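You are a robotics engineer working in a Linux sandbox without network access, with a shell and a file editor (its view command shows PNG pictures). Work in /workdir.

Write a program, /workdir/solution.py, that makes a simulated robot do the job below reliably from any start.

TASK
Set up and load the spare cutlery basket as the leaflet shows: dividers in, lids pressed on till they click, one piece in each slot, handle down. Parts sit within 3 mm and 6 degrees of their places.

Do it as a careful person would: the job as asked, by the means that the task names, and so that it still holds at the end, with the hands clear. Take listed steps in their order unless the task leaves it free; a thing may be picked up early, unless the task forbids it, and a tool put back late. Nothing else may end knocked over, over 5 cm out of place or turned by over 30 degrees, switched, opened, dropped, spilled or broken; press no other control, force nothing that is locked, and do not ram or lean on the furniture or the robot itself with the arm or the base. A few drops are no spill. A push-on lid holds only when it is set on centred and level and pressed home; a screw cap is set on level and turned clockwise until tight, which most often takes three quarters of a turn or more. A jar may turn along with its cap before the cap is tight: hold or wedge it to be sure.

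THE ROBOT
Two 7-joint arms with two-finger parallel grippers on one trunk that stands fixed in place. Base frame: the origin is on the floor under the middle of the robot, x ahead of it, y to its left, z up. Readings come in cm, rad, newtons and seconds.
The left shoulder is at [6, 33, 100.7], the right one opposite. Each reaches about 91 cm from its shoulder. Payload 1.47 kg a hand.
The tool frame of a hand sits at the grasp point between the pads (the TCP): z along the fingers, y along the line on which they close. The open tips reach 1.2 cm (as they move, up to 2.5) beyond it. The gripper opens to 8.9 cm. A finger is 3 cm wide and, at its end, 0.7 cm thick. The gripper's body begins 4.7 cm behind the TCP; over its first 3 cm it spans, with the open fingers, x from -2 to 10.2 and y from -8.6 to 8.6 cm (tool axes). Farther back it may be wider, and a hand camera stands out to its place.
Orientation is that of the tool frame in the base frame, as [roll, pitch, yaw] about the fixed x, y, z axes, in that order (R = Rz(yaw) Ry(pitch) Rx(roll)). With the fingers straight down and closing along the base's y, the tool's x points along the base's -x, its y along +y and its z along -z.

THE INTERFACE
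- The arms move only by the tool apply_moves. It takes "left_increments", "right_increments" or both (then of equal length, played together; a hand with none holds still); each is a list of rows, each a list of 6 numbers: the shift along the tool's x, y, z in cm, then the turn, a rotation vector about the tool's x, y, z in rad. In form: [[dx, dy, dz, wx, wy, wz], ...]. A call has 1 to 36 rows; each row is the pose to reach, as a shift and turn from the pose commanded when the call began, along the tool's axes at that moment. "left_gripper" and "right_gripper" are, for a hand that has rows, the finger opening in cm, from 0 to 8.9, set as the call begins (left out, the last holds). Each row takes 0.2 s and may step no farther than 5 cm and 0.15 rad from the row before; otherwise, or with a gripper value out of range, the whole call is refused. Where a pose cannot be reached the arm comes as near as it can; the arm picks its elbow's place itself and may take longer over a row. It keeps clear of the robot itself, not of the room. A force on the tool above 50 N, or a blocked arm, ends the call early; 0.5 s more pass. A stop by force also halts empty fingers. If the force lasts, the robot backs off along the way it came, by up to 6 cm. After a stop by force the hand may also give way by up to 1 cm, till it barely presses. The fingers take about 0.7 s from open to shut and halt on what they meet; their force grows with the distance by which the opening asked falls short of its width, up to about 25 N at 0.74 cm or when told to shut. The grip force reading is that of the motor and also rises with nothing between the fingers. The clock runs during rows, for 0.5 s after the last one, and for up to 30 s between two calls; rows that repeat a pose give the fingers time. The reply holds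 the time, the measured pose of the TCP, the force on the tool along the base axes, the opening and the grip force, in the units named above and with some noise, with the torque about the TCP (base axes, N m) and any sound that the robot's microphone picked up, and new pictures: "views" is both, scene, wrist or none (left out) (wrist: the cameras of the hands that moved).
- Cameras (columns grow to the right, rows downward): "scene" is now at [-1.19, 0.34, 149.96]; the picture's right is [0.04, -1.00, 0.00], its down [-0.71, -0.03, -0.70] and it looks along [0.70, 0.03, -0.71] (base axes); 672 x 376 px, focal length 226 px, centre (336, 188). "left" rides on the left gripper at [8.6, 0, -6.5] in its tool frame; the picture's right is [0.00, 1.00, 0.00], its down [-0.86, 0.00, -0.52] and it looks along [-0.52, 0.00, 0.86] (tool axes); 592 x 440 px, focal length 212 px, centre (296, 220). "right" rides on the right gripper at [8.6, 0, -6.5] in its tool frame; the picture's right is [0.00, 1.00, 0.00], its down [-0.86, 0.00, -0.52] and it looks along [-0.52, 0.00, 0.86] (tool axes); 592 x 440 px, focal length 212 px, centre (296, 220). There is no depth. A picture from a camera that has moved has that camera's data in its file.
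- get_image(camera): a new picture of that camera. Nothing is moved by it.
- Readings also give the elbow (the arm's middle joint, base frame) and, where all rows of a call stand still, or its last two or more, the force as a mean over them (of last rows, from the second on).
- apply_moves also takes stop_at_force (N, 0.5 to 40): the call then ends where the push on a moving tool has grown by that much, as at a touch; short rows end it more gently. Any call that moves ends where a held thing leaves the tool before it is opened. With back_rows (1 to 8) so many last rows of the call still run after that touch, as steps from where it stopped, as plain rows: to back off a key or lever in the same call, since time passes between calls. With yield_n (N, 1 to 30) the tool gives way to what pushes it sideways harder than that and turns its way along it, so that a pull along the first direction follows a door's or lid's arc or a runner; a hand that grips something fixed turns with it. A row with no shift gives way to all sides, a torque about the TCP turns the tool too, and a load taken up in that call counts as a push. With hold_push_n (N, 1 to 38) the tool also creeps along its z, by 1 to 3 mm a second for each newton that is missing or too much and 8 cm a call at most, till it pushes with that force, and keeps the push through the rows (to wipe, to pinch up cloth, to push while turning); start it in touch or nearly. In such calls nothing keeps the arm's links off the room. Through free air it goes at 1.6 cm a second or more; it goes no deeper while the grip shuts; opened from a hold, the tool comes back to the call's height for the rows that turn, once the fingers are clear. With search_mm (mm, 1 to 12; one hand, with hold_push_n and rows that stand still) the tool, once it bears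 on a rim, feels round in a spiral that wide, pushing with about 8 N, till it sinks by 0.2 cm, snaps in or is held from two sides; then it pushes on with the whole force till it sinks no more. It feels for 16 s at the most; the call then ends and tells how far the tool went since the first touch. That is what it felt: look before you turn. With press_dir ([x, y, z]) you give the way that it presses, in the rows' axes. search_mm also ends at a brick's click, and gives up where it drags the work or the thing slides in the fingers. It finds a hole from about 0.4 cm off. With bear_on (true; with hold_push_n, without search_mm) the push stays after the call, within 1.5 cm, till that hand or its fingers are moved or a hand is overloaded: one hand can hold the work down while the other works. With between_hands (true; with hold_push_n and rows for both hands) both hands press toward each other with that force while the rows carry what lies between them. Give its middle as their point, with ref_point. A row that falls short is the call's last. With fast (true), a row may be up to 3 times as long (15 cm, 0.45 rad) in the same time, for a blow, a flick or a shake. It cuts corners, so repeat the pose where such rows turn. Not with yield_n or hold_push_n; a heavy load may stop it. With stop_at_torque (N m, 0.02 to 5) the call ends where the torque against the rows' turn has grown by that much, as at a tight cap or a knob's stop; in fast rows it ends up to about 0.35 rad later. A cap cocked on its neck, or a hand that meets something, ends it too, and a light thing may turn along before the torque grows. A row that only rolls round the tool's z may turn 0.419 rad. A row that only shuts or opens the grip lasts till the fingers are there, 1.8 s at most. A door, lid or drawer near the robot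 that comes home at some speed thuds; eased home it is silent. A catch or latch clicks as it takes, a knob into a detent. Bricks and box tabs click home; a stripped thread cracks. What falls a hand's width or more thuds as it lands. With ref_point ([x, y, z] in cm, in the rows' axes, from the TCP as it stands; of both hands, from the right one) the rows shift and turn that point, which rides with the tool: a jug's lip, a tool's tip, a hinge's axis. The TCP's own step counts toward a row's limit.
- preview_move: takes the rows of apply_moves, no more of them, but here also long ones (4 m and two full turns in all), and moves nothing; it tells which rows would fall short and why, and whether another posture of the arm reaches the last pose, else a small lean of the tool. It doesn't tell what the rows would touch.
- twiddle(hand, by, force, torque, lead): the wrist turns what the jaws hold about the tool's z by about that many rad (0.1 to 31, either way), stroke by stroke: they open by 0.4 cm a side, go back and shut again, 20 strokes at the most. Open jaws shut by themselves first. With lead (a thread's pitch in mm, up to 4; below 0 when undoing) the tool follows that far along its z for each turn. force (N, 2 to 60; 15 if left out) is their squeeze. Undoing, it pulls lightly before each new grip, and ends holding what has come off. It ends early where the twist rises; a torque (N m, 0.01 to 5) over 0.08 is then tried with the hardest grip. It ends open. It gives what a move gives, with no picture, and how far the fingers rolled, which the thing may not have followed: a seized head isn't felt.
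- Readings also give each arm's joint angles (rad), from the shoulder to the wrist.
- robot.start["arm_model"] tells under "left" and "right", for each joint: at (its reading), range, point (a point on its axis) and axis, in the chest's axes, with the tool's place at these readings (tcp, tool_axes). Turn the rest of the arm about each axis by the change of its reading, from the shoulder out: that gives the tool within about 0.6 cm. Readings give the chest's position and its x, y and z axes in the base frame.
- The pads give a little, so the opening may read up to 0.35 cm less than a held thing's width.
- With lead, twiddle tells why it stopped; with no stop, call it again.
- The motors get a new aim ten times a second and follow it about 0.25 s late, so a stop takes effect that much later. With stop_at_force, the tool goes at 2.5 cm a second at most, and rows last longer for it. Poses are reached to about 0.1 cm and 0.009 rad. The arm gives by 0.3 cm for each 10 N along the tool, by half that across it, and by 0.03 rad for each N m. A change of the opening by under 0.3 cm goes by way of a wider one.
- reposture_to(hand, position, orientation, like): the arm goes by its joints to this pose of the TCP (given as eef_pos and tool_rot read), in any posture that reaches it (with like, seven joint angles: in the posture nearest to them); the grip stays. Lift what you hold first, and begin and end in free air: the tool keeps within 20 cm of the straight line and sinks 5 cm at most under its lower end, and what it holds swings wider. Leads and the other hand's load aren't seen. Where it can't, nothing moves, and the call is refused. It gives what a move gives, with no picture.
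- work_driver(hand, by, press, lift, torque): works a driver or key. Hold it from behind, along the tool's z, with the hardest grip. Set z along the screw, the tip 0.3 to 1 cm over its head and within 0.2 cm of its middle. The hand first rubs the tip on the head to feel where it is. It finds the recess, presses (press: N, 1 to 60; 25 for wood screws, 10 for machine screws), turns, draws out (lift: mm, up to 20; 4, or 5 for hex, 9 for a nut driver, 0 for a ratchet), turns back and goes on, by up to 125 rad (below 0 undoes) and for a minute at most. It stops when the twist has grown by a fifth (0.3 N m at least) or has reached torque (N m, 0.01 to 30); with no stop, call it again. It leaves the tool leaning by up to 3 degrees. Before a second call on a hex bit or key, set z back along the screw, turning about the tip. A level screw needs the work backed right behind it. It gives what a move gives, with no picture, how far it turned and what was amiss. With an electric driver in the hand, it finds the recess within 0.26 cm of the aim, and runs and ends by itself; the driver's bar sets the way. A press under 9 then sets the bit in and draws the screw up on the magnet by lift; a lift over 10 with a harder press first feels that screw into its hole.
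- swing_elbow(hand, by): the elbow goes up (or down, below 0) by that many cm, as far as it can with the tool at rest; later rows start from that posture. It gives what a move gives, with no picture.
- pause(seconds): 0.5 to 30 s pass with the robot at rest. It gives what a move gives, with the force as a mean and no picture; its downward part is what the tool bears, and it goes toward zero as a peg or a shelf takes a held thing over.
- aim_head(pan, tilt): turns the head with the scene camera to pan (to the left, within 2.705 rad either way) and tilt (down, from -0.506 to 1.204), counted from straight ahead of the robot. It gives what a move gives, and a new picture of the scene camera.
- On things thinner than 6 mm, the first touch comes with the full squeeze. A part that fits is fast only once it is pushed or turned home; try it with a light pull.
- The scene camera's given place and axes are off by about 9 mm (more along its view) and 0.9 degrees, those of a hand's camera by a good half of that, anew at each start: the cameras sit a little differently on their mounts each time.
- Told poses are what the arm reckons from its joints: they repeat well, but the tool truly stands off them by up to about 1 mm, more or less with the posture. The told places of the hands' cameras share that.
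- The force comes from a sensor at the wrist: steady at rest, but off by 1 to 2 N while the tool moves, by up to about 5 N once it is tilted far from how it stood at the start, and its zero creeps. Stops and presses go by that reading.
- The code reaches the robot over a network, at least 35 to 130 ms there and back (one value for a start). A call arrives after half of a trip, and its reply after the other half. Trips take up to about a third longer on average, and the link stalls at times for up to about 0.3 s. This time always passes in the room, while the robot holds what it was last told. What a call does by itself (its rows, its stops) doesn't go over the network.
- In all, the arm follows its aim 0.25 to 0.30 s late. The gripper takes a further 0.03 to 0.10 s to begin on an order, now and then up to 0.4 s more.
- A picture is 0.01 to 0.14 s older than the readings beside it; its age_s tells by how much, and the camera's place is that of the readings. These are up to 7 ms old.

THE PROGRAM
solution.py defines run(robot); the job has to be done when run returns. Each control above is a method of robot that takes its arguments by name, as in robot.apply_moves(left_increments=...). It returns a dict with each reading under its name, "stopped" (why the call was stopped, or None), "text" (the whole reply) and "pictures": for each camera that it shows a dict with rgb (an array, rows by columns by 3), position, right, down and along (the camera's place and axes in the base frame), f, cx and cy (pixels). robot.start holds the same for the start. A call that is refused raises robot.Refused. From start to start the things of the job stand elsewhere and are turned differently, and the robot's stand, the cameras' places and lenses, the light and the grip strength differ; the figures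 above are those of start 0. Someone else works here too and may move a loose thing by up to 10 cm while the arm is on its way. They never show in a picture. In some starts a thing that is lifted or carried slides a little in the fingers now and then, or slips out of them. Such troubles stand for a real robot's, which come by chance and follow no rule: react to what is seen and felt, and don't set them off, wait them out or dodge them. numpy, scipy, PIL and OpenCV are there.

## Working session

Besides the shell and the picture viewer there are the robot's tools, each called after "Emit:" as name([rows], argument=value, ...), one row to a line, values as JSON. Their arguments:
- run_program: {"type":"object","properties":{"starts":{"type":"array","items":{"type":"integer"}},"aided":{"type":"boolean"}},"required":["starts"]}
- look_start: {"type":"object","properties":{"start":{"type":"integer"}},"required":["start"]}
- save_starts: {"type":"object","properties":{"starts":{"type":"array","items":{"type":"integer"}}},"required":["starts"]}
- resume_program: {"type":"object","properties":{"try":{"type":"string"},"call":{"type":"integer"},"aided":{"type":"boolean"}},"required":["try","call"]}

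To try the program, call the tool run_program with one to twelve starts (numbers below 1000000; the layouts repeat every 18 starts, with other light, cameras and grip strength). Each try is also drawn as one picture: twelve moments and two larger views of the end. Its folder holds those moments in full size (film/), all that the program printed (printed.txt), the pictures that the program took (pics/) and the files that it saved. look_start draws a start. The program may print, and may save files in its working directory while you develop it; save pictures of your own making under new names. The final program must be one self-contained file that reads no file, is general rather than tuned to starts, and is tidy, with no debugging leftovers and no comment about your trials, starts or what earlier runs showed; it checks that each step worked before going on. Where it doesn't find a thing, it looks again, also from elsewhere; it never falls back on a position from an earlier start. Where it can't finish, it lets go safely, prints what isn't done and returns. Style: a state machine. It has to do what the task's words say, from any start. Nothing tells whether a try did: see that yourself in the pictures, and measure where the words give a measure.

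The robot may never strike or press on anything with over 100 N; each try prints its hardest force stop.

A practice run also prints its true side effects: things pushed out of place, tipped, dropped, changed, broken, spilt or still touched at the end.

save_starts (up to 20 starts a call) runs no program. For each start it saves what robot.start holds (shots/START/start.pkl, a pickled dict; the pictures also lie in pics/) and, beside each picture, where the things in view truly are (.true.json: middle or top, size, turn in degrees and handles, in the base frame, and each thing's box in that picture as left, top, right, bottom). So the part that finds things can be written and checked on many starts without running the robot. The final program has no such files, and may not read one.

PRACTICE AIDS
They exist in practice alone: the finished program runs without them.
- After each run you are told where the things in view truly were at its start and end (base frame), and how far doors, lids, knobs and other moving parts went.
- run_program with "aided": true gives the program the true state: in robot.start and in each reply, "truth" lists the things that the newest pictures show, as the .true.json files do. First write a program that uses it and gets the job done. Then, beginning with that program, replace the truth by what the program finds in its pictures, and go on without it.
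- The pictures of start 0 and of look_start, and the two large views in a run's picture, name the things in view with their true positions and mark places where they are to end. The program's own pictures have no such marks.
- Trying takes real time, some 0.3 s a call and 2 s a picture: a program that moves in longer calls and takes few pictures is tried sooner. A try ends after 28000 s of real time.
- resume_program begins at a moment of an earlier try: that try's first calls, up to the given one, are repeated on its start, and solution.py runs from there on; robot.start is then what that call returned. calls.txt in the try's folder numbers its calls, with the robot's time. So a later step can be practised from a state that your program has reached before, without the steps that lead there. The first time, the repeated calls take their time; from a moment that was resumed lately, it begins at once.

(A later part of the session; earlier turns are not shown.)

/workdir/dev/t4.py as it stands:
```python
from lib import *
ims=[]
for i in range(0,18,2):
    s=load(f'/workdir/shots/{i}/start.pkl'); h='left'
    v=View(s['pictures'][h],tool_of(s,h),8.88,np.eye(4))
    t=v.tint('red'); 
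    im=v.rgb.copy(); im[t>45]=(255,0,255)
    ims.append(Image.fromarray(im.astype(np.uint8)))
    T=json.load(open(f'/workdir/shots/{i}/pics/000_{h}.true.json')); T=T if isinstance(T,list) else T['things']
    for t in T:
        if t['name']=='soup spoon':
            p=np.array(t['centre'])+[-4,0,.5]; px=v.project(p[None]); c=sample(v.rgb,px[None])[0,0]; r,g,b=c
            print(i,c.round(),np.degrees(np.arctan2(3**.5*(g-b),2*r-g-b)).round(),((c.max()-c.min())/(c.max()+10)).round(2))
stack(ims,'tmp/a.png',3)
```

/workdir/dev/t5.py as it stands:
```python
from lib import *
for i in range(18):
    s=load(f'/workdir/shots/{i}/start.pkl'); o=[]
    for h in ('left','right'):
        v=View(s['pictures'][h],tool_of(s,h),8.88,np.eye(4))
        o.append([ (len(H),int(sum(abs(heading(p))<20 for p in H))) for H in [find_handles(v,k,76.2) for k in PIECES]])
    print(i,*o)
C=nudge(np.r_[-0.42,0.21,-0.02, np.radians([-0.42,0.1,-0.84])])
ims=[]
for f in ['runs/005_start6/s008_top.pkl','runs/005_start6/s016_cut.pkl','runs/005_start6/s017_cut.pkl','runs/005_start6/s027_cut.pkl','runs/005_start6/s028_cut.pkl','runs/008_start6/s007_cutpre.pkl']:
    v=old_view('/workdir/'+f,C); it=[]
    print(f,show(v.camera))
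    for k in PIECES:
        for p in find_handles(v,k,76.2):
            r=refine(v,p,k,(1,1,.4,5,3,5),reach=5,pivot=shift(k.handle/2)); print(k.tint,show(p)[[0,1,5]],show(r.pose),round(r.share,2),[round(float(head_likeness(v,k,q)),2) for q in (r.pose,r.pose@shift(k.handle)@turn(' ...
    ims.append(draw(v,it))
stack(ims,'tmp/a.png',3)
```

```bash
cd /workdir && cat dev/hooks.py dev/build.py dev/ed.py
```

```text
# ================================================================ development hooks
import copyreg, glob, pickle, time, traceback, os
_LOG = open('log.txt', 'w', buffering=1)
import builtins
def print(*a, **k):
    builtins.print(*a, file=_LOG, **k)
    if a and not str(a[0]).startswith((' ', '==', 'real')): builtins.print(DEV['calls'], DEV['state'], *[str(x)[:110] for x in a], **k)
np.set_printoptions(suppress=True, linewidth=220, precision=2)
DEV = dict(calls=0, state='', shots=0, truth=[], job=None)
_KINDS = {'basket': BASKET, 'divider': DIVIDER, 'lid': LID, **{p.name: p for p in PIECES}}
def _show(p): return np.round(np.r_[p[:3, 3], Rotation.from_matrix(p[:3, :3]).as_euler('xyz', degrees=True)], 2)
def _pack(o):
    if isinstance(o, (Basket, Divider, Lid, Piece)): return ('K', o.name)
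    if isinstance(o, Part): return ('P', o.kind.name, o.pose)
    if isinstance(o, Step): return ('S', o.label)
    if isinstance(o, Box): return ('B', o.pose, o.half)
    if isinstance(o, Arm): return ('A', o.side)
    if isinstance(o, Grip): return ('G', tuple(o))
    if isinstance(o, View): return ('V', None)
    if isinstance(o, Plan): return ('N', [_pack(x) for x in o])
    if isinstance(o, Trouble): return ('T', type(o).__name__, str(o))
    if isinstance(o, (list, tuple)): return ('L', [_pack(x) for x in o])
    return ('V', o)
def _unpack(o, job):
    t = o[0]
    if t == 'K': return _KINDS[o[1]]
    if t == 'P':
        for p in job.bench.loose:
            if p.kind.name == o[1] and np.array_equal(p.pose, o[2]): return p
        return Part(_KINDS[o[1]], o[2])
    if t == 'S': return next(s for s in STEPS if s.label == o[1])
    if t == 'G': return Grip(*o[1])
    if t == 'B': return Box(o[1], o[2])
    if t == 'A': return job.arms[o[1] == 'right']
    if t == 'N': return Plan(*[_unpack(x, job) for x in o[1]])
    if t == 'T': return globals()[o[1]](o[2])
    if t == 'L': return [_unpack(x, job) for x in o[1]]
    return o[1]
def _save(job, state):
    link = job.arms[0].link
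    d = dict(state=state, calls=DEV['calls'], time=link.readings['time'], model=link.readings['arm_model'],
             pose=link.readings['left_eef_pos'], readings={k: v for k, v in link.readings.items() if k not in ('pictures', 'truth')},
             job={k: _pack(v) for k, v in vars(job).items() if k not in ('arms', 'bench')},
             bench={k: _pack(v) for k, v in vars(job.bench).items()},
             arms=[{k: _pack(v) for k, v in vars(a).items() if k not in ('link', 'linkage')} for a in job.arms])
    pickle.dump(d, open(f"state_{DEV['calls']:04d}_{state}.pkl", 'wb'))
_call = Link.call
def _logged_call(self, control, **a):
    DEV['calls'] += 1
    r = _call(self, control, **a)
    if 'truth' in r and control == 'get_image': DEV['truth'] = r['truth']
    if control != 'get_image':
        h = a.get('hand') or ('left' if 'left_increments' in a else 'right')
        extra = [l for l in r['text'].split('\n') if not l.startswith(('left_', 'right_', 'chest', 'head', 'time', 'right joints', 'left joints', 'stops so far'))]
        print(f"  {DEV['calls']} t{r['time']:.0f}", h[0], control[:3], len(a.get(h + '_increments', [])) or '', r[h + '_eef_pos'], 'F', r[h + '_wrist_force'],
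              'w', r[h + '_gripper_width'], 'q', np.round(r[h + '_joint angles'], 1).tolist(), *[e[:260] for e in extra])
    return r
Link.call = _logged_call
_look = Arm.look
def _logged_look(self):
    picture = self.link.call("get_image", camera=self.side)["pictures"][self.side]
    job = DEV['job']
    name = f"v{DEV['calls']:04d}_{DEV['state']}_{self.side[0]}.pkl"
    other = job.other(self)
    pickle.dump(dict(picture={k: (np.asarray(v, np.uint8) if k == 'rgb' else v) for k, v in picture.items()}, tool=self.pose, opening=self.opening, correction=self.correction, truth=DEV['truth'],
                     basket=job.bench.basket, load=_pack(self.load), other=(other.pose, other.opening, _pack(other.load)), fitted=_pack(job.bench.fitted),
                     known=[tuple(b) for b in job.bench.obstacles()], home=job.bench.home, label=job.todo[0].label if job.todo else ''), open(name, 'wb'))
    print('  look', name)
    if job.todo and DEV['state'] not in ('search', 'calibrate', 'find_basket'):
        kind = job.todo[0].kind.name
        for t in DEV['truth']:
            if kind in t['name'] and np.linalg.norm(np.array(t['centre'])[:2] - self.pose[:2, 3]) < (13 if DEV['state'] != 'survey' else 30):
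                print('     T', t['name'], t['centre'], t['yaw'], t['tilt'], t['foot_top_z'])
        for arm in job.arms:
            if arm.load:
                k = arm.load.kind; mid = placed(arm.pose @ arm.load.pose, (k.length / 2, 0, 0) if k in PIECES else (0, 0, 3.65 if k is DIVIDER else 1.1))
                near = [t for t in DEV['truth'] if k.name in t['name'] and np.linalg.norm(t['centre'] - mid) < 3]
                for t in near: print('     HELD', k.name, 'truth - model', np.array(t['centre']) - mid, 'truth', t['yaw'], t['tilt'], 'model', _show(arm.pose @ arm.load.pose)[3:])
    return View(picture, self.pose, self.opening, self.correction)
Arm.look = _logged_look
_refine = refine
def refine(views, pose, kind, spread, screens=(), reach=8.0, pivot=np.eye(4)):
    fit = _refine(views, pose, kind, spread, screens, reach, pivot)
    if DEV['state'] != 'search':
        d = step_between(pose @ pivot, fit.pose @ pivot)
        mid = placed(fit.pose, ((kind.length / 2 if kind in PIECES else 0), 0, 0))
        print('     fit', getattr(kind, 'name', type(kind).__name__), 'share %.2f' % fit.share, 'moved', d[:3], np.degrees(d[3:]), 'at', mid, _show(fit.pose)[3:])
    return fit
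_match = match_piece
def match_piece(views, pose, piece, pivot, *a, **k):
    out = _match(views, pose, piece, pivot, *a, **k); d = step_between(pose @ pivot, out @ pivot)
    print('     match moved', d[:3], np.degrees(d[3:])); return out
_twist = twist_of
def twist_of(*a):
    t = _twist(*a); print('     twist %.1f' % t); return t
_calibrate = calibrate
def calibrate(views, basket):
    c, fit = _calibrate(views, basket)
    print('     calibration', _show(c), 'basket', _show(fit.pose), 'share %.2f' % fit.share, len(views))
    return c, fit
_mesh = mesh_contrast
def mesh_contrast(*a):
    m = _mesh(*a); print('     mesh %.3f' % m); return m
_spots = stray_spots
def stray_spots(*a):
    s = _spots(*a); print('     spots', *s); return s
_plate = match_plate
def match_plate(views, guesses, kind, *a):
    p = _plate(views, guesses, kind, *a); print('     plate', _show(p @ kind.boxes[0].pose)); return p
def _drop(job, name, out):
    """A made-up slip, to practise the recovery."""
    rng = np.random.default_rng(DEV['seed']); label, where = DROP(rng)
    arm = job.arm
    if DEV.get('dropped') or job.step.label != label or name != where or not arm.load: return
    DEV['dropped'] = True
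    mode = rng.random()
    if mode < 0.45: off = (rng.uniform(-1, 1), rng.choice((-1, 1)) * rng.uniform(0.5, 1.5), rng.uniform(-2, 1)); rot = (rng.uniform(-4, 4), 0, rng.uniform(-3, 3))
    else: off = (rng.uniform(-2, 5), rng.uniform(-9, 9), rng.uniform(3, 7)); rot = (rng.uniform(-15, 15), rng.uniform(-10, 10), rng.uniform(-30, 30))
    p = arm.pose; goal = pose_of(p[:3, 3] + off, Rotation.from_euler('xyz', rot, degrees=True).as_matrix() @ p[:3, :3])
    print('     DROP', np.array(off), np.array(rot))
    if off[2] > 2: arm.move((raised(p, off[2]), 3))
    arm.move((goal, 3)); arm.open(arm.opening + 2.5)
    raise Trouble('made-up slip')
def _wrap(name):
    method = getattr(Job, name)
    def wrapped(self):
        DEV['state'] = name; _save(self, name)
        print(f"== {name} {self.todo[0].label if self.todo else ''} (call {DEV['calls']}, cpu {time.process_time():.0f}, real {time.time() - DEV['t0']:.0f})")
        if STOP and STOP(self, name): return State.DONE
        out = method(self)
        if name in ('search', 'survey'):
            for p in self.bench.loose:
                if name == 'search' or p.kind is self.step.kind: print('     loose', p.kind.name, _show(p.pose), middle_of(p))
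        if DROP and name in ('pick', 'hand_over'): _drop(self, name, out)
        if name == 'choose' and out is State.PICK:
            print('     plan', self.plan.arm.side, _show(self.plan.part.pose), 'cost %.2f' % self.plan.cost, self.plan[3:6], self.plan.passing and (_show(self.plan.passing[0].tool), _show(self.plan.passing[1])))
        return out
    setattr(Job, name, wrapped)
for _s in State:
    if _s is not State.DONE: _wrap(_s.name.lower())
def run(robot):
    DEV['t0'] = time.time(); DEV['seed'] = int(np.asarray(robot.start['pictures']['scene']['rgb'], np.int64).sum()) if 'arm_model' in robot.start else 0
    state = State.FIND_BASKET
    if 'arm_model' not in robot.start:
        for f in sorted(glob.glob('/workdir/runs/*/state_*.pkl'), reverse=True):
            d = pickle.load(open(f, 'rb'))
            if abs(d['time'] - robot.start['time']) < 0.25 and np.allclose(d['pose'], robot.start['left_eef_pos'], atol=0.06) and d['state'] != 'recover': break
        else: raise SystemExit('no state')
        print('resuming', f)
        robot.start['arm_model'] = d['model']; DEV['calls'] = d['calls']
        job = Job(robot)
        for k, v in d['bench'].items(): setattr(job.bench, k, _unpack(v, job))
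        for k, v in d['job'].items(): setattr(job, k, _unpack(v, job))
        for a, s in zip(job.arms, d['arms']):
            for k, v in s.items(): setattr(a, k, _unpack(v, job))
        state = State[d['state'].upper()]; DEV['dropped'] = True
        for a in job.arms: a.linkage.wall_y = placed(job.bench.home, WALL.pose[:3, 3] + WALL.half)[1]
    else:
        job = Job(robot)
    DEV['job'] = job
    job.run(state)
    print('real', time.time() - DEV['t0'], 'cpu', time.process_time())
import sys,glob
text=''.join(open(f).read() for f in sorted(glob.glob('/workdir/src/*.py')))
if len(sys.argv)>1:
    text+=open('/workdir/dev/hooks.py').read()+'\nSTOP = '+(sys.argv[2] if len(sys.argv)>2 else 'None')+'\nDROP = '+(sys.argv[3] if len(sys.argv)>3 else 'None')+'\n'
open('/workdir/solution.py','w').write(text)
compile(text,'solution.py','exec'); print(text.count('\n'),'lines')
def sub(path, old, new, count=1):
    s=open(path).read()
    assert s.count(old)>=1, (path, old)
    assert count!=1 or s.count(old)==1, (path, old, s.count(old))
    open(path,'w').write(s.replace(old,new))
def between(path, start, end, new):
    s=open(path).read()
    i=s.index(start); j=s.index(end,i) if end else len(s)
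    open(path,'w').write(s[:i]+new+s[j:])
A,B,C,D,E,F,H=['/workdir/'+x for x in ('src/a_head.py','src/b_model.py','src/c_vision.py','src/d_arm.py','src/e_bench.py','src/f_job.py','dev/hooks.py')]
```

```bash
cd /workdir && ls dev tmp | head -120; ls runs | tail -30; cat dev/tl.py dev/sum.py dev/fallen.py dev/meshlib.py
```

```text
dev:
ba.py
base0.py
bench.py
build.py
ed.py
edge0.py
edge1.py
fake.py
fallen.py
hooks.py
kin.py
lib.py
meas.py
meshlib.py
mont.py
pm.py
restore.py
slips.py
spy.py
sum.py
t1.py
t10.py
t2.py
t3.py
t4.py
t5.py
t6.py
t7.py
t8.py
t9.py
tl.py
vm.py

tmp:
a.png
all.png
b.png
bloom.py
c1.py
c2.py
c3.py
cal.py
d2.py
dbg.py
e1.py
e2.py
e3.py
ev.py
f7.txt
fake0.txt
fb.py
ho.py
hue.py
ins.py
insp.py
ly.py
m1.py
mp.py
mp2.py
o4.txt
pres.py
r1.py
reach.py
rv.py
sing.py
sing2.py
src_017
src_018
t.py
t1.py
t2.py
t3.py
t4.py
t5.py
touch.py
tw.py
tw2.py
tw3.py
tw4.py
tw5.py
tw6.py
x.py
xl.npy
xr.npy
z1.py
016_start27
016_start28
016_start29
016_start30
016_start31
016_start35
017_start36
017_start37
017_start38
017_start39
017_start40
017_start41
017_start42
017_start43
017_start44
017_start45
017_start46
017_start47
018_start48
018_start49
018_start50
018_start51
018_start52
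018_start53
018_start54
018_start55
018_start56
018_start57
018_start58
018_start59
"""Short timeline of a run: tl.py 018_start48 [from to]"""
import sys,re
L=open(f'/workdir/runs/{sys.argv[1]}/log.txt').read().split('\n'); a,b=(int(sys.argv[2]),int(sys.argv[3])) if len(sys.argv)>3 else (0,9999); c=0; st=''; seen=set()
for l in L:
    m=re.match(r'  (\d+) t',l) or re.search(r'\(call (\d+)',l)
    if m: c=int(m.group(1))
    if l.startswith('=='): st=l.split()[1]
    if not a<=c<=b: continue
    if l.startswith('=='):
        if st not in ('recover','find_basket','choose','inspect','search'): print(l.split(', cpu')[0]); seen=set()
    elif st in ('find_basket','inspect','calibrate','recover') and l.startswith(' '): pass
    elif re.match(r'  \d+ t',l):
        if re.search('stopped|thud|left the|leant|short',l) or len(sys.argv)>4: print(re.sub(r' q \[[^]]*\]','',l)[:130].replace('the force on the tool changed by as much as was asked','touch'))
    elif l.startswith('     T'):
        k=l.replace('basket divider','')
        if k not in seen and not ('78.8] ' in l or '78.4] -90.0 0 ' in l): print(k); seen.add(k)
    elif 'Assembly' in l or l.startswith('  look') or (l.startswith('     loose') and ('divider' not in l or st=='search')): pass
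    elif l: print(re.sub(r' +',' ',l)[:150] if 'fit' not in l else re.sub(r'moved.*at','at',re.sub(r' +',' ',l)))
"""Troubles and retries of some runs."""
import sys,re,glob
for d in sorted(glob.glob(f'/workdir/runs/{sys.argv[1]}*')):
    L=open(max(glob.glob(d+'/printed.txt')+glob.glob(d+'/**/log.txt',recursive=True),key=lambda f:len(open(f).read()))).read().split('\n'); print('#',d[14:]); state=''; looks=0; out=[]; t=0
    usual={'insert_divider':3,'set_lid':1,'insert_piece':3,'press_lid':2}
    for l in L+['== end']:
        m=re.match(r'  (\d+) t(\d+)',l)
        if m: t=m.group(2); c=m.group(1)
        if l.startswith('=='):
            n=state.split(' ')[0]
            if looks>usual.get(n,99): print('   retries',looks-usual[n],state)
            state=l[3:]; looks=0
        elif l.startswith('  look'): looks+=1
        elif l and not l.startswith((' ','real')): print(f'   [{state.split(" (")[0]}; call {c} t{t}]',l[:200])
        elif 'thud' in l or 'left the tool' in l: print('   ',state.split(' (')[0],re.sub(r' q \[[^]]*\]','',l)[:220])
"""Kinematic stand-in with one fallen divider."""
from fake import *
import fake
def one(seed):
    rng=np.random.default_rng(seed)
    X0,Y0=((63,-5.5),(63,4.5),(58,-.5),(53,-.5),(48,4.5),(48,-10.5),(48,-15.5),(43,-5.5))[seed%8]
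    R=FakeRobot(False); job=Job(R); B,parts=scene(X0,Y0,seed); b=job.bench
    b.basket=b.home=B; b.note_loose(parts); b.stands=[p.pose for p in parts[:3]]
    for a in job.arms: a.linkage.wall_y=placed(b.home,WALL.pose[:3,3]+WALL.half)[1]
    b.loose=[p for p in b.loose if p.kind is not DIVIDER]; job.todo=job.todo[2:3]
    for _ in range(2000):
        roll=rng.choice((-1,1))*rng.choice((90,90,82,75,65)); way=rng.normal()*15
        T=turn('z',way)@turn('x',roll); h=np.abs(T[2,:3])@DIVIDER.boxes[0].half
        pose=shift(X0+rng.uniform(-2,3),Y0+rng.uniform(-12,12),MAT_Z+h+rng.choice((0,0,1.5)))@T@shift(z=-3.65)
        if clearance(skin(boxes_at(pose,DIVIDER.boxes),.3),b.obstacles())>-0.01: break
    b.loose.insert(0,Part(DIVIDER,pose))
    Arm.look=lambda s: FakeView()
    G['refine']=lambda views,pose,*a,**k: Fit(pose,1); G['match_plate']=lambda v,g,*a: g[0]
    G['find_parts']=lambda v,k,c,s,sc,e=None: [e]
    close=Arm.__dict__.get('_close') or Arm.close; Arm._close=close
    def cl(s,l,w): R.width=w.width; close(s,l,w); R.width=0
    Arm.close=cl
    state=State.CHOOSE; log=[]; t=time.process_time()
    while state not in (State.DONE,State.FINISH):
        try:
            was=state; state=getattr(job,state.name.lower())()
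            if was is State.CHOOSE and state is State.PICK:
                p=job.plan; log.append(f"{p.arm.side[0]}{p.grip}{'R' if p.relay else ''}({p.cost:.1f})"+(f" offer {show(p.passing[1])} taker {show(p.passing[0].tool)[[0,4]]}" if p.passing else ''))
        except Trouble as e:
            log.append(f'!! {state.name}: {e}'); break
    print(seed,(X0,Y0),np.round(show(pose@shift(z=3.65))-(X0,Y0,0,0,0,0),1),'cpu %.0f worst %.1f'%(time.process_time()-t,R.worst),*log,flush=True)
if __name__=='__main__':
    from multiprocessing import Pool
    with Pool(2) as P: P.map(one,range(int(sys.argv[1]),int(sys.argv[2])),1)
import sys; sys.path.insert(0,'dev')
from lib import *
def dots(view,pose,label):
    im=Image.fromarray(view.rgb.astype(np.uint8)).resize((1184,880),Image.BICUBIC); dr=ImageDraw.Draw(im)
    uv=(view.project(placed(pose,np.vstack([DIVIDER.holes,DIVIDER.rim.points])))+.5)*2
    for u,v in uv: dr.rectangle([u-1,v-1,u+1,v+1],fill=(255,0,255))
    c=uv.mean(0); r=max(np.ptp(uv,axis=0).max()*.6,80); im=im.crop((c[0]-r,c[1]-r,c[0]+r,c[1]+r)).resize((380,380)); ImageDraw.Draw(im).text((3,3),label,fill=(255,255,0)); return im
def truth(v,p):
    m=placed(p,(0,0,3.65)); ts=[t for t in v.d['truth'] if 'divider' in t['name']]
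    if not ts: return ''
    t=min(ts,key=lambda t:np.linalg.norm(t['centre']-m)); return f"err {np.round(t['centre']-m,2)} tilt {t['tilt']} vs {np.degrees(np.arccos(p[2,2])):.1f}"
if __name__=='__main__':
  ims=[]
  for s in (50,54,55,56,57):
    fs=sorted(glob.glob(f'runs/018_start{s}/v*hand_over*')); vs=[new_view(f) for f in fs[:2]]; g=vs[0]
    pose=g.tool@g.d['load'][2]; t=time.time()
    fit=match_mesh(vs,pose,g.tool@shift(z=1.5),(0.5,0.05,0.6,6,12,1))
    d=step_between(pose,fit.pose); print(s,'share %.2f'%fit.share,[round(mesh_likeness(v,fit.pose[None])[0],2) for v in vs],'flipped %.2f'%mesh_likeness(g,(fit.pose@DIVIDER.upside_down)[None])[0],d[:3],np.degrees(d[3:]),truth(g,fit.pose),'%.1fs'%(time.time()-t))
    ims+=[dots(v,fit.pose,str(s)) for v in vs]
  stack(ims,'tmp/a.png',4)
```

```bash
cd /workdir && cat dev/fake.py dev/lib.py; cat tmp/t4.py tmp/t5.py
```

```text
"""Kinematic stand-in: no physics, no vision.  python3 dev/fake.py X0 Y0 seed [v]"""
from lib import *
import lib, traceback
G=lib.__dict__
class FakeRobot:
    class Refused(Exception): pass
    def __init__(s,verbose):
        s.start=load('/workdir/shots/6/start.pkl'); s.r={k:v for k,v in s.start.items() if k!='pictures'}; s.L=linkages(); s.v=verbose; s.t=0; s.n=0; s.width=0; s.worst=0
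    def setp(s,h,p,q):
        s.r[h+'_eef_pos']=p[:3,3].tolist(); s.r[h+'_tool_rot']=Rotation.from_matrix(p[:3,:3]).as_euler('xyz').tolist(); s.r[h+'_joint angles']=list(q)
    def reply(s,stopped=None,text=''): s.n+=1; return dict(s.r,text=text,stopped=stopped)
    def apply_moves(s,**a):
        for h in ('left','right'):
            if h+'_increments' in a:
                p0=tool_of(s.r,h); q=np.array([s.r[h+'_joint angles']]); rows=a[h+'_increments']; text=''
                p=p0@nudge(np.array(rows[-1])); q,st=s.L[h].solve(np.array([p]),q,ease=(0.3,)*6)
                if np.isinf(st[0]): text='out of reach'
                else: s.worst=max(s.worst,st[0])
                s.setp(h,p,q[0]); s.t+=.2*len(rows)+.7
                if h+'_gripper' in a:
                    g=a[h+'_gripper']; s.r[h+'_gripper_width']=g if g>0 else s.width
                if s.v: print('   ',h[0],'move',show(p),np.round(q[0],1),np.round(st,1))
        return s.reply(text=text+' heard: snap')
    def reposture_to(s,hand,position,orientation,like):
        s.t+=1+np.abs(np.array(like)-s.r[hand+'_joint angles']).max()*1.6
        p=pose_of(position,Rotation.from_euler('xyz',orientation).as_matrix()); s.setp(hand,p,like)
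        if s.v: print('   ',hand[0],'swing',show(p),np.round(like,1))
        return s.reply()
def scene(X0,Y0,seed):
    rng=np.random.default_rng(seed); parts=[Part(DIVIDER,shift(X0,Y0+d,MAT_Z)) for d in (5.2,0,-5.2)]
    for k,ys in zip(PIECES,((41.5,37.1,32.7),(27.9,22.8,17.7),(-18.3,-22.7,-27.1),(-31.6,-36,-40.4))): parts+=[Part(k,shift(X0+5.5,Y0+y,76.2)) for y in ys]
    for y in (39,18,-16,-37):
        for _ in range(500):
            if abs(y)>30 and rng.random()<.3: p=shift(X0+rng.uniform(0,10),Y0+np.sign(y)*rng.uniform(49,54),MAT_Z-.8)@turn('z',rng.uniform(0,180))
            else: p=shift(X0+rng.uniform(-4.5,0),Y0+y+rng.uniform(-4,5),MAT_Z)@turn('z',rng.uniform(0,180))
            if clearance(skin(boxes_at(p,LID.boxes)),[b for o in parts for b in o.boxes()+boxes_at(o.pose,o.kind.holder)])>1.0: break
        parts.append(Part(LID,p))
    return shift(X0+16.2,Y0-1.95,MAT_Z),parts
class FakeView:
    def tint_at(s,n,p): return np.full(len(p),50.)
def simulate(X0,Y0,seed,verbose=False):
    R=FakeRobot(verbose); job=Job(R); B,parts=scene(X0,Y0,seed)
    Arm.look=lambda s: FakeView()
    G['guess_baskets']=lambda v,c: [B]
    G['calibrate']=lambda v,b: (np.eye(4),Fit(b,1))
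    G['refine']=lambda views,pose,*a,**k: Fit(pose,1)
    G['match_plate']=lambda v,g,*a: g[0]
    G['match_piece']=lambda v,pose,*a,**k: pose
    G['stands_out']=lambda *a: True; G['twist_of']=lambda *a: 0.0; G['lying_pose']=lambda v,p,k: p
    def fp(view,kind,centre,size,*a,**k):
        src=job.bench.loose if job.bench.front is not None else parts
        return [p.pose for p in src if p.kind is kind and (np.abs(middle_of(p)[:2]-centre)<size).all()]
    G['find_parts']=fp
    close=Arm.__dict__.get('_close') or Arm.close; Arm._close=close
    def cl(s,l,w): R.width=w.width; close(s,l,w); R.width=0
    Arm.close=cl
    state=State.FIND_BASKET; log=[]; t=time.process_time()
    while state is not State.DONE:
        try:
            if verbose: print(state.name,job.todo[0].label if job.todo else '')
            was=state; state=getattr(job,state.name.lower())()
            if was is State.CHOOSE and state is State.PICK: log.append(job.plan.arm.side[0]+str(job.plan.grip)+('R' if job.plan.relay else '')+'(%.1f)'%job.plan.cost)
            if len(log)>40: raise Trouble('loop')
        except Trouble as e:
            log.append(f'!! {job.todo[0].label if job.todo else ""} {state.name}: {e}')
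            if verbose: traceback.print_exc()
            break
    print((X0,Y0,seed),'t %.0f calls %d cpu %.0f worst %.1f'%(R.t,R.n,time.process_time()-t,R.worst),*log,flush=True); return job
if __name__=='__main__':
    if len(sys.argv)>3: simulate(float(sys.argv[1]),float(sys.argv[2]),int(sys.argv[3]),len(sys.argv)>4)
    else:
        from multiprocessing import Pool
        seed=int(sys.argv[1]) if len(sys.argv)>1 else 0
        def one(a): simulate(*a)
        with Pool(2) as P: P.map(one,[(x,y,seed*100+i) for i,(x,y) in enumerate(((63,-5.5),(63,4.5),(58,-.5),(53,-.5),(53,-5.5),(48,4.5),(48,-10.5),(48,-15.5),(48,-.5),(48,-5.5),(43,-5.5),(43,-.5)))],1)
import sys,glob,pickle,os,json,time
sys.path.insert(0,'/workdir/dev')
for f in sorted(glob.glob('/workdir/src/*.py')): exec(compile(open(f).read(),f,'exec'))
from PIL import Image, ImageDraw
np.set_printoptions(suppress=True,linewidth=200,precision=3)
def stack(ims,out,c=1):
    w=max(i.width for i in ims);h=max(i.height for i in ims)
    W=Image.new('RGB',(w*c,h*((len(ims)+c-1)//c)))
    for k,i in enumerate(ims): W.paste(i,((k%c)*w,(k//c)*h))
    W.save(out)
def load(f): return pickle.load(open(glob.glob(f)[0],'rb'))
def tool_of(r,h): return pose_of(r[h+'_eef_pos'],Rotation.from_euler('xyz',r[h+'_tool_rot']).as_matrix())
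def old_view(f,corr=np.eye(4)):
    d=load(f); h=d['cam']; return View(d,pose_of(*d[h+'_pose']),d[h+'_w'],corr)
def new_view(f,corr=None):
    d=load(f); v=View(d['picture'],d['tool'],d['opening'],d['correction'] if corr is None else corr); v.d=d; return v
def show(p): return np.round(np.r_[p[:3,3],Rotation.from_matrix(p[:3,:3]).as_euler('xyz',degrees=True)],2)
def draw(view,items,scale=1,crop=None,label='',screens=()):
    im=Image.fromarray(view.rgb.astype(np.uint8)).resize((592*scale,440*scale),Image.BICUBIC); dr=ImageDraw.Draw(im)
    for pose,shape in items:
        e=shape.edges(placed(inverse(pose),view.camera[:3,3])); uv=(view.project(placed(pose,e.points))+.5)*scale
        for u,v in uv: dr.rectangle([u-.5,v-.5,u+.5,v+.5],fill=(255,0,255))
        P,px,n,_=match_edges(view,view.camera,pose,shape,screens,1.3)
        for u,v in (px+.5)*scale: dr.rectangle([u-.5,v-.5,u+.5,v+.5],fill=(0,255,0))
    if crop: im=im.crop(tuple(int(c*scale) for c in crop))
    ImageDraw.Draw(im).text((3,3),label,fill=(255,255,0)); return im
def linkages(i=6):
    s=load(f'/workdir/shots/{i}/start.pkl'); ch=pose_of(s['chest position'],np.transpose(s['chest axes']))
    return {h:Linkage(s['arm_model'][h],ch) for h in ('left','right')}
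import sys; sys.path.insert(0,'dev'); sys.path.insert(0,'tmp')
from lib import *
from meshlib import dots,truth
rng=np.random.default_rng(1); ims=[]
for s in (50,54,55,56,57):
    fs=sorted(glob.glob(f'runs/018_start{s}/v*hand_over*')); g=new_view(fs[0]); piv=g.tool@shift(z=1.5)
    for k in range(3):
        pose=piv@nudge(rng.normal(size=6)*in_radians((0.3,0.03,0.4,4,10,0.5))*(k>0))@inverse(piv)@g.tool@g.d['load'][2]; t=time.time()
        fit=match_mesh([g],pose,piv,(0.4,0.05,0.5,5,12,1))
        d=step_between(g.tool@g.d['load'][2],fit.pose); print(s,'share %.2f'%fit.share,'flipped %.2f'%mesh_likeness(g,(fit.pose@DIVIDER.upside_down)[None])[0],np.round(d[:3],2),np.round(np.degrees(d[3:]),1),truth(g,fit.pose),'%.1fs'%(time.time()-t))
    ims+=[dots(g,fit.pose,str(s))]
stack(ims,'tmp/a.png',3)
import sys; sys.path.insert(0,'dev'); sys.path.insert(0,'tmp')
from lib import *
from meshlib import dots,truth
import lib,re
_m=match_mesh
def mm(*a):
    f=_m(*a); mm.f=f; mm.v=a[0]; return f
lib.match_mesh=mm; find_fallen.__globals__['match_mesh']=mm
for d in sorted(glob.glob('runs/018_start*')):
    L=open(d+'/log.txt').read().split('\n'); n=0; names=[]; spots=[]
    for l in L:
        if l.startswith('     spots'): spots=[np.array(x.split(),float) for x in re.findall(r'\[([^]]*)\]',l)]; names=[]
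        elif l.startswith('  look') and 'survey' in l: names.append(l.split()[1])
        elif l.startswith('     plate') and names and spots:
            vs=[new_view(d+'/'+x) for x in names]; spot=spots.pop(0); names=[]; n+=1
            if n>int(sys.argv[1]): break
            known=[Box(*b) for b in vs[0].d['known']]; t=time.time()
            p=find_fallen(vs,DIVIDER,spot,known,boxes_at(vs[0].d['home'],[WORKTOP])[0])
            fl=[np.mean([mesh_likeness(v,q[None])[0] for v in vs]) for q in (mm.f.pose,mm.f.pose@DIVIDER.upside_down)]
            print(d[-2:],n,np.round(spot[:2]),len(vs),'share %.2f'%mm.f.share,np.round(fl,2),truth(vs[0],mm.f.pose),'%.1fs'%(time.time()-t))
```

```bash
cd /workdir && cat dev/vm.py; for s in 48 51; do ls runs/018_start$s/v*survey* | tail -4; python3 dev/tl.py 018_start$s | tail -22; done
```

```text
from lib import *
import argparse
ap=argparse.ArgumentParser(); ap.add_argument('files',nargs='+'); ap.add_argument('-c',type=int,default=3); ap.add_argument('-s',type=float,default=1); ap.add_argument('--crop')
a=ap.parse_args(); ims=[]
for f in a.files:
    im=Image.fromarray(load(f)['picture']['rgb'])
    if a.crop: im=im.crop(tuple(map(int,a.crop.split(','))))
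    im=im.resize((int(im.width*a.s),int(im.height*a.s)),Image.BICUBIC); ImageDraw.Draw(im).text((3,3),f[5:],fill=(255,255,0)); ims.append(im)
stack(ims,'/workdir/tmp/a.png',min(a.c,len(ims)))
runs/018_start48/v0285_survey_r.pkl
runs/018_start48/v0287_survey_r.pkl
runs/018_start48/v0292_survey_r.pkl
runs/018_start48/v0294_survey_r.pkl
 spots [ 50. -19.71 75.8 ]
     T  [50.4, -19.7, 76.0] -11.0 72 [74.7, 77.3]
 plate [ 50.22 -19.78 75.71 -102.96 -2.06 79.11]
 fit Plate share 0.70 at [ 53.62 -20.36 77.23] [-108.18 1.96 78. ]
 mesh 0.127
 mesh 0.466
 mesh 0.466
 loose divider [ 46.82 -19. 74.95 71.82 1.96 78. ] [ 50.22 -19.68 76.09]
divider 3: there is no way to take a divider
== survey divider 3 (call 283
 spots [ 50. -19.71 75.8 ] [40.32 8.73 75.8 ]
     T  [50.4, -19.7, 76.0] -11.0 72 [74.7, 77.3]
 plate [ 50.16 -19.79 76.1 -108.57 -3.12 78.3 ]
 fit Plate share 0.69 at [ 53.63 -20.38 77.24] [-108.29 1.84 77.91]
 mesh 0.128
 mesh 0.468
 mesh 0.468
 loose divider [ 46.83 -19. 74.95 71.71 1.84 77.91] [ 50.23 -19.69 76.09]
divider 3: there is no way to take a divider
== finish divider 3 (call 294
Not done: divider 3, lid 1, lid 2, lid 3, lid 4, dinner fork 1, dinner fork 2, dinner fork 3, soup spoon 1, soup spoon 2, soup spoon 3, cake fork 1, c
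real 1300.2860052585602 cpu 169.126271951
runs/018_start51/v0252_survey_l.pkl
runs/018_start51/v0255_survey_r.pkl
runs/018_start51/v0257_survey_r.pkl
runs/018_start51/v0259_survey_r.pkl
 mesh 0.819
 mesh 0.819
 loose divider [ 63.91 -11.12 76.5 90.15 0.78 108.12] [67.38 -9.98 76.49]
divider 3: there is no way to take a divider
== survey divider 3 (call 250
 spots [ 68.11 -10.09 75.8 ]
     T  [67.5, -10.2, 76.4] -17.0 90 [76.2, 76.6]
 plate [ 67.41 -10.09 76.52 -92.25 0.07 107.77]
 fit Plate share 0.67 at [70.88 -8.85 76.45] [-90.67 0.36 107.96]
 mesh 0.144
 mesh 0.832
 mesh 0.832
 loose divider [ 63.93 -11.1 76.36 89.33 0.36 107.96] [67.41 -9.98 76.4 ]
divider 3: there is no way to take a divider
 plan right [ 49.08 -48.22 74.8 -0. 0. -0.07] cost 3.89 (0, np.int64(0), False) None
== pick divider 3 (call 274
 fit divider share 0.76 at [ 48.4 -52.33 74.8 ] [ 0. -0. -1.14]
 fit divider share 0.23 at [ 49.72 -48.3 74.8 ] [0. 0.01 0.15]
divider 3: the divider is not where it was
== finish divider 3 (call 278
Not done: divider 3, lid 1, lid 2, lid 3, lid 4, dinner fork 1, dinner fork 2, dinner fork 3, soup spoon 1, soup spoon 2, soup spoon 3, cake fork 1, c
real 1195.1166625022888 cpu 154.363375182
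```

```bash
cd /workdir && python3 dev/vm.py runs/018_start48/v0285_survey_r.pkl runs/018_start48/v0287_survey_r.pkl runs/018_start51/v0252_survey_l.pkl runs/018_start51/v0255_survey_r.pkl -c 2
```

```text
(no output)
```

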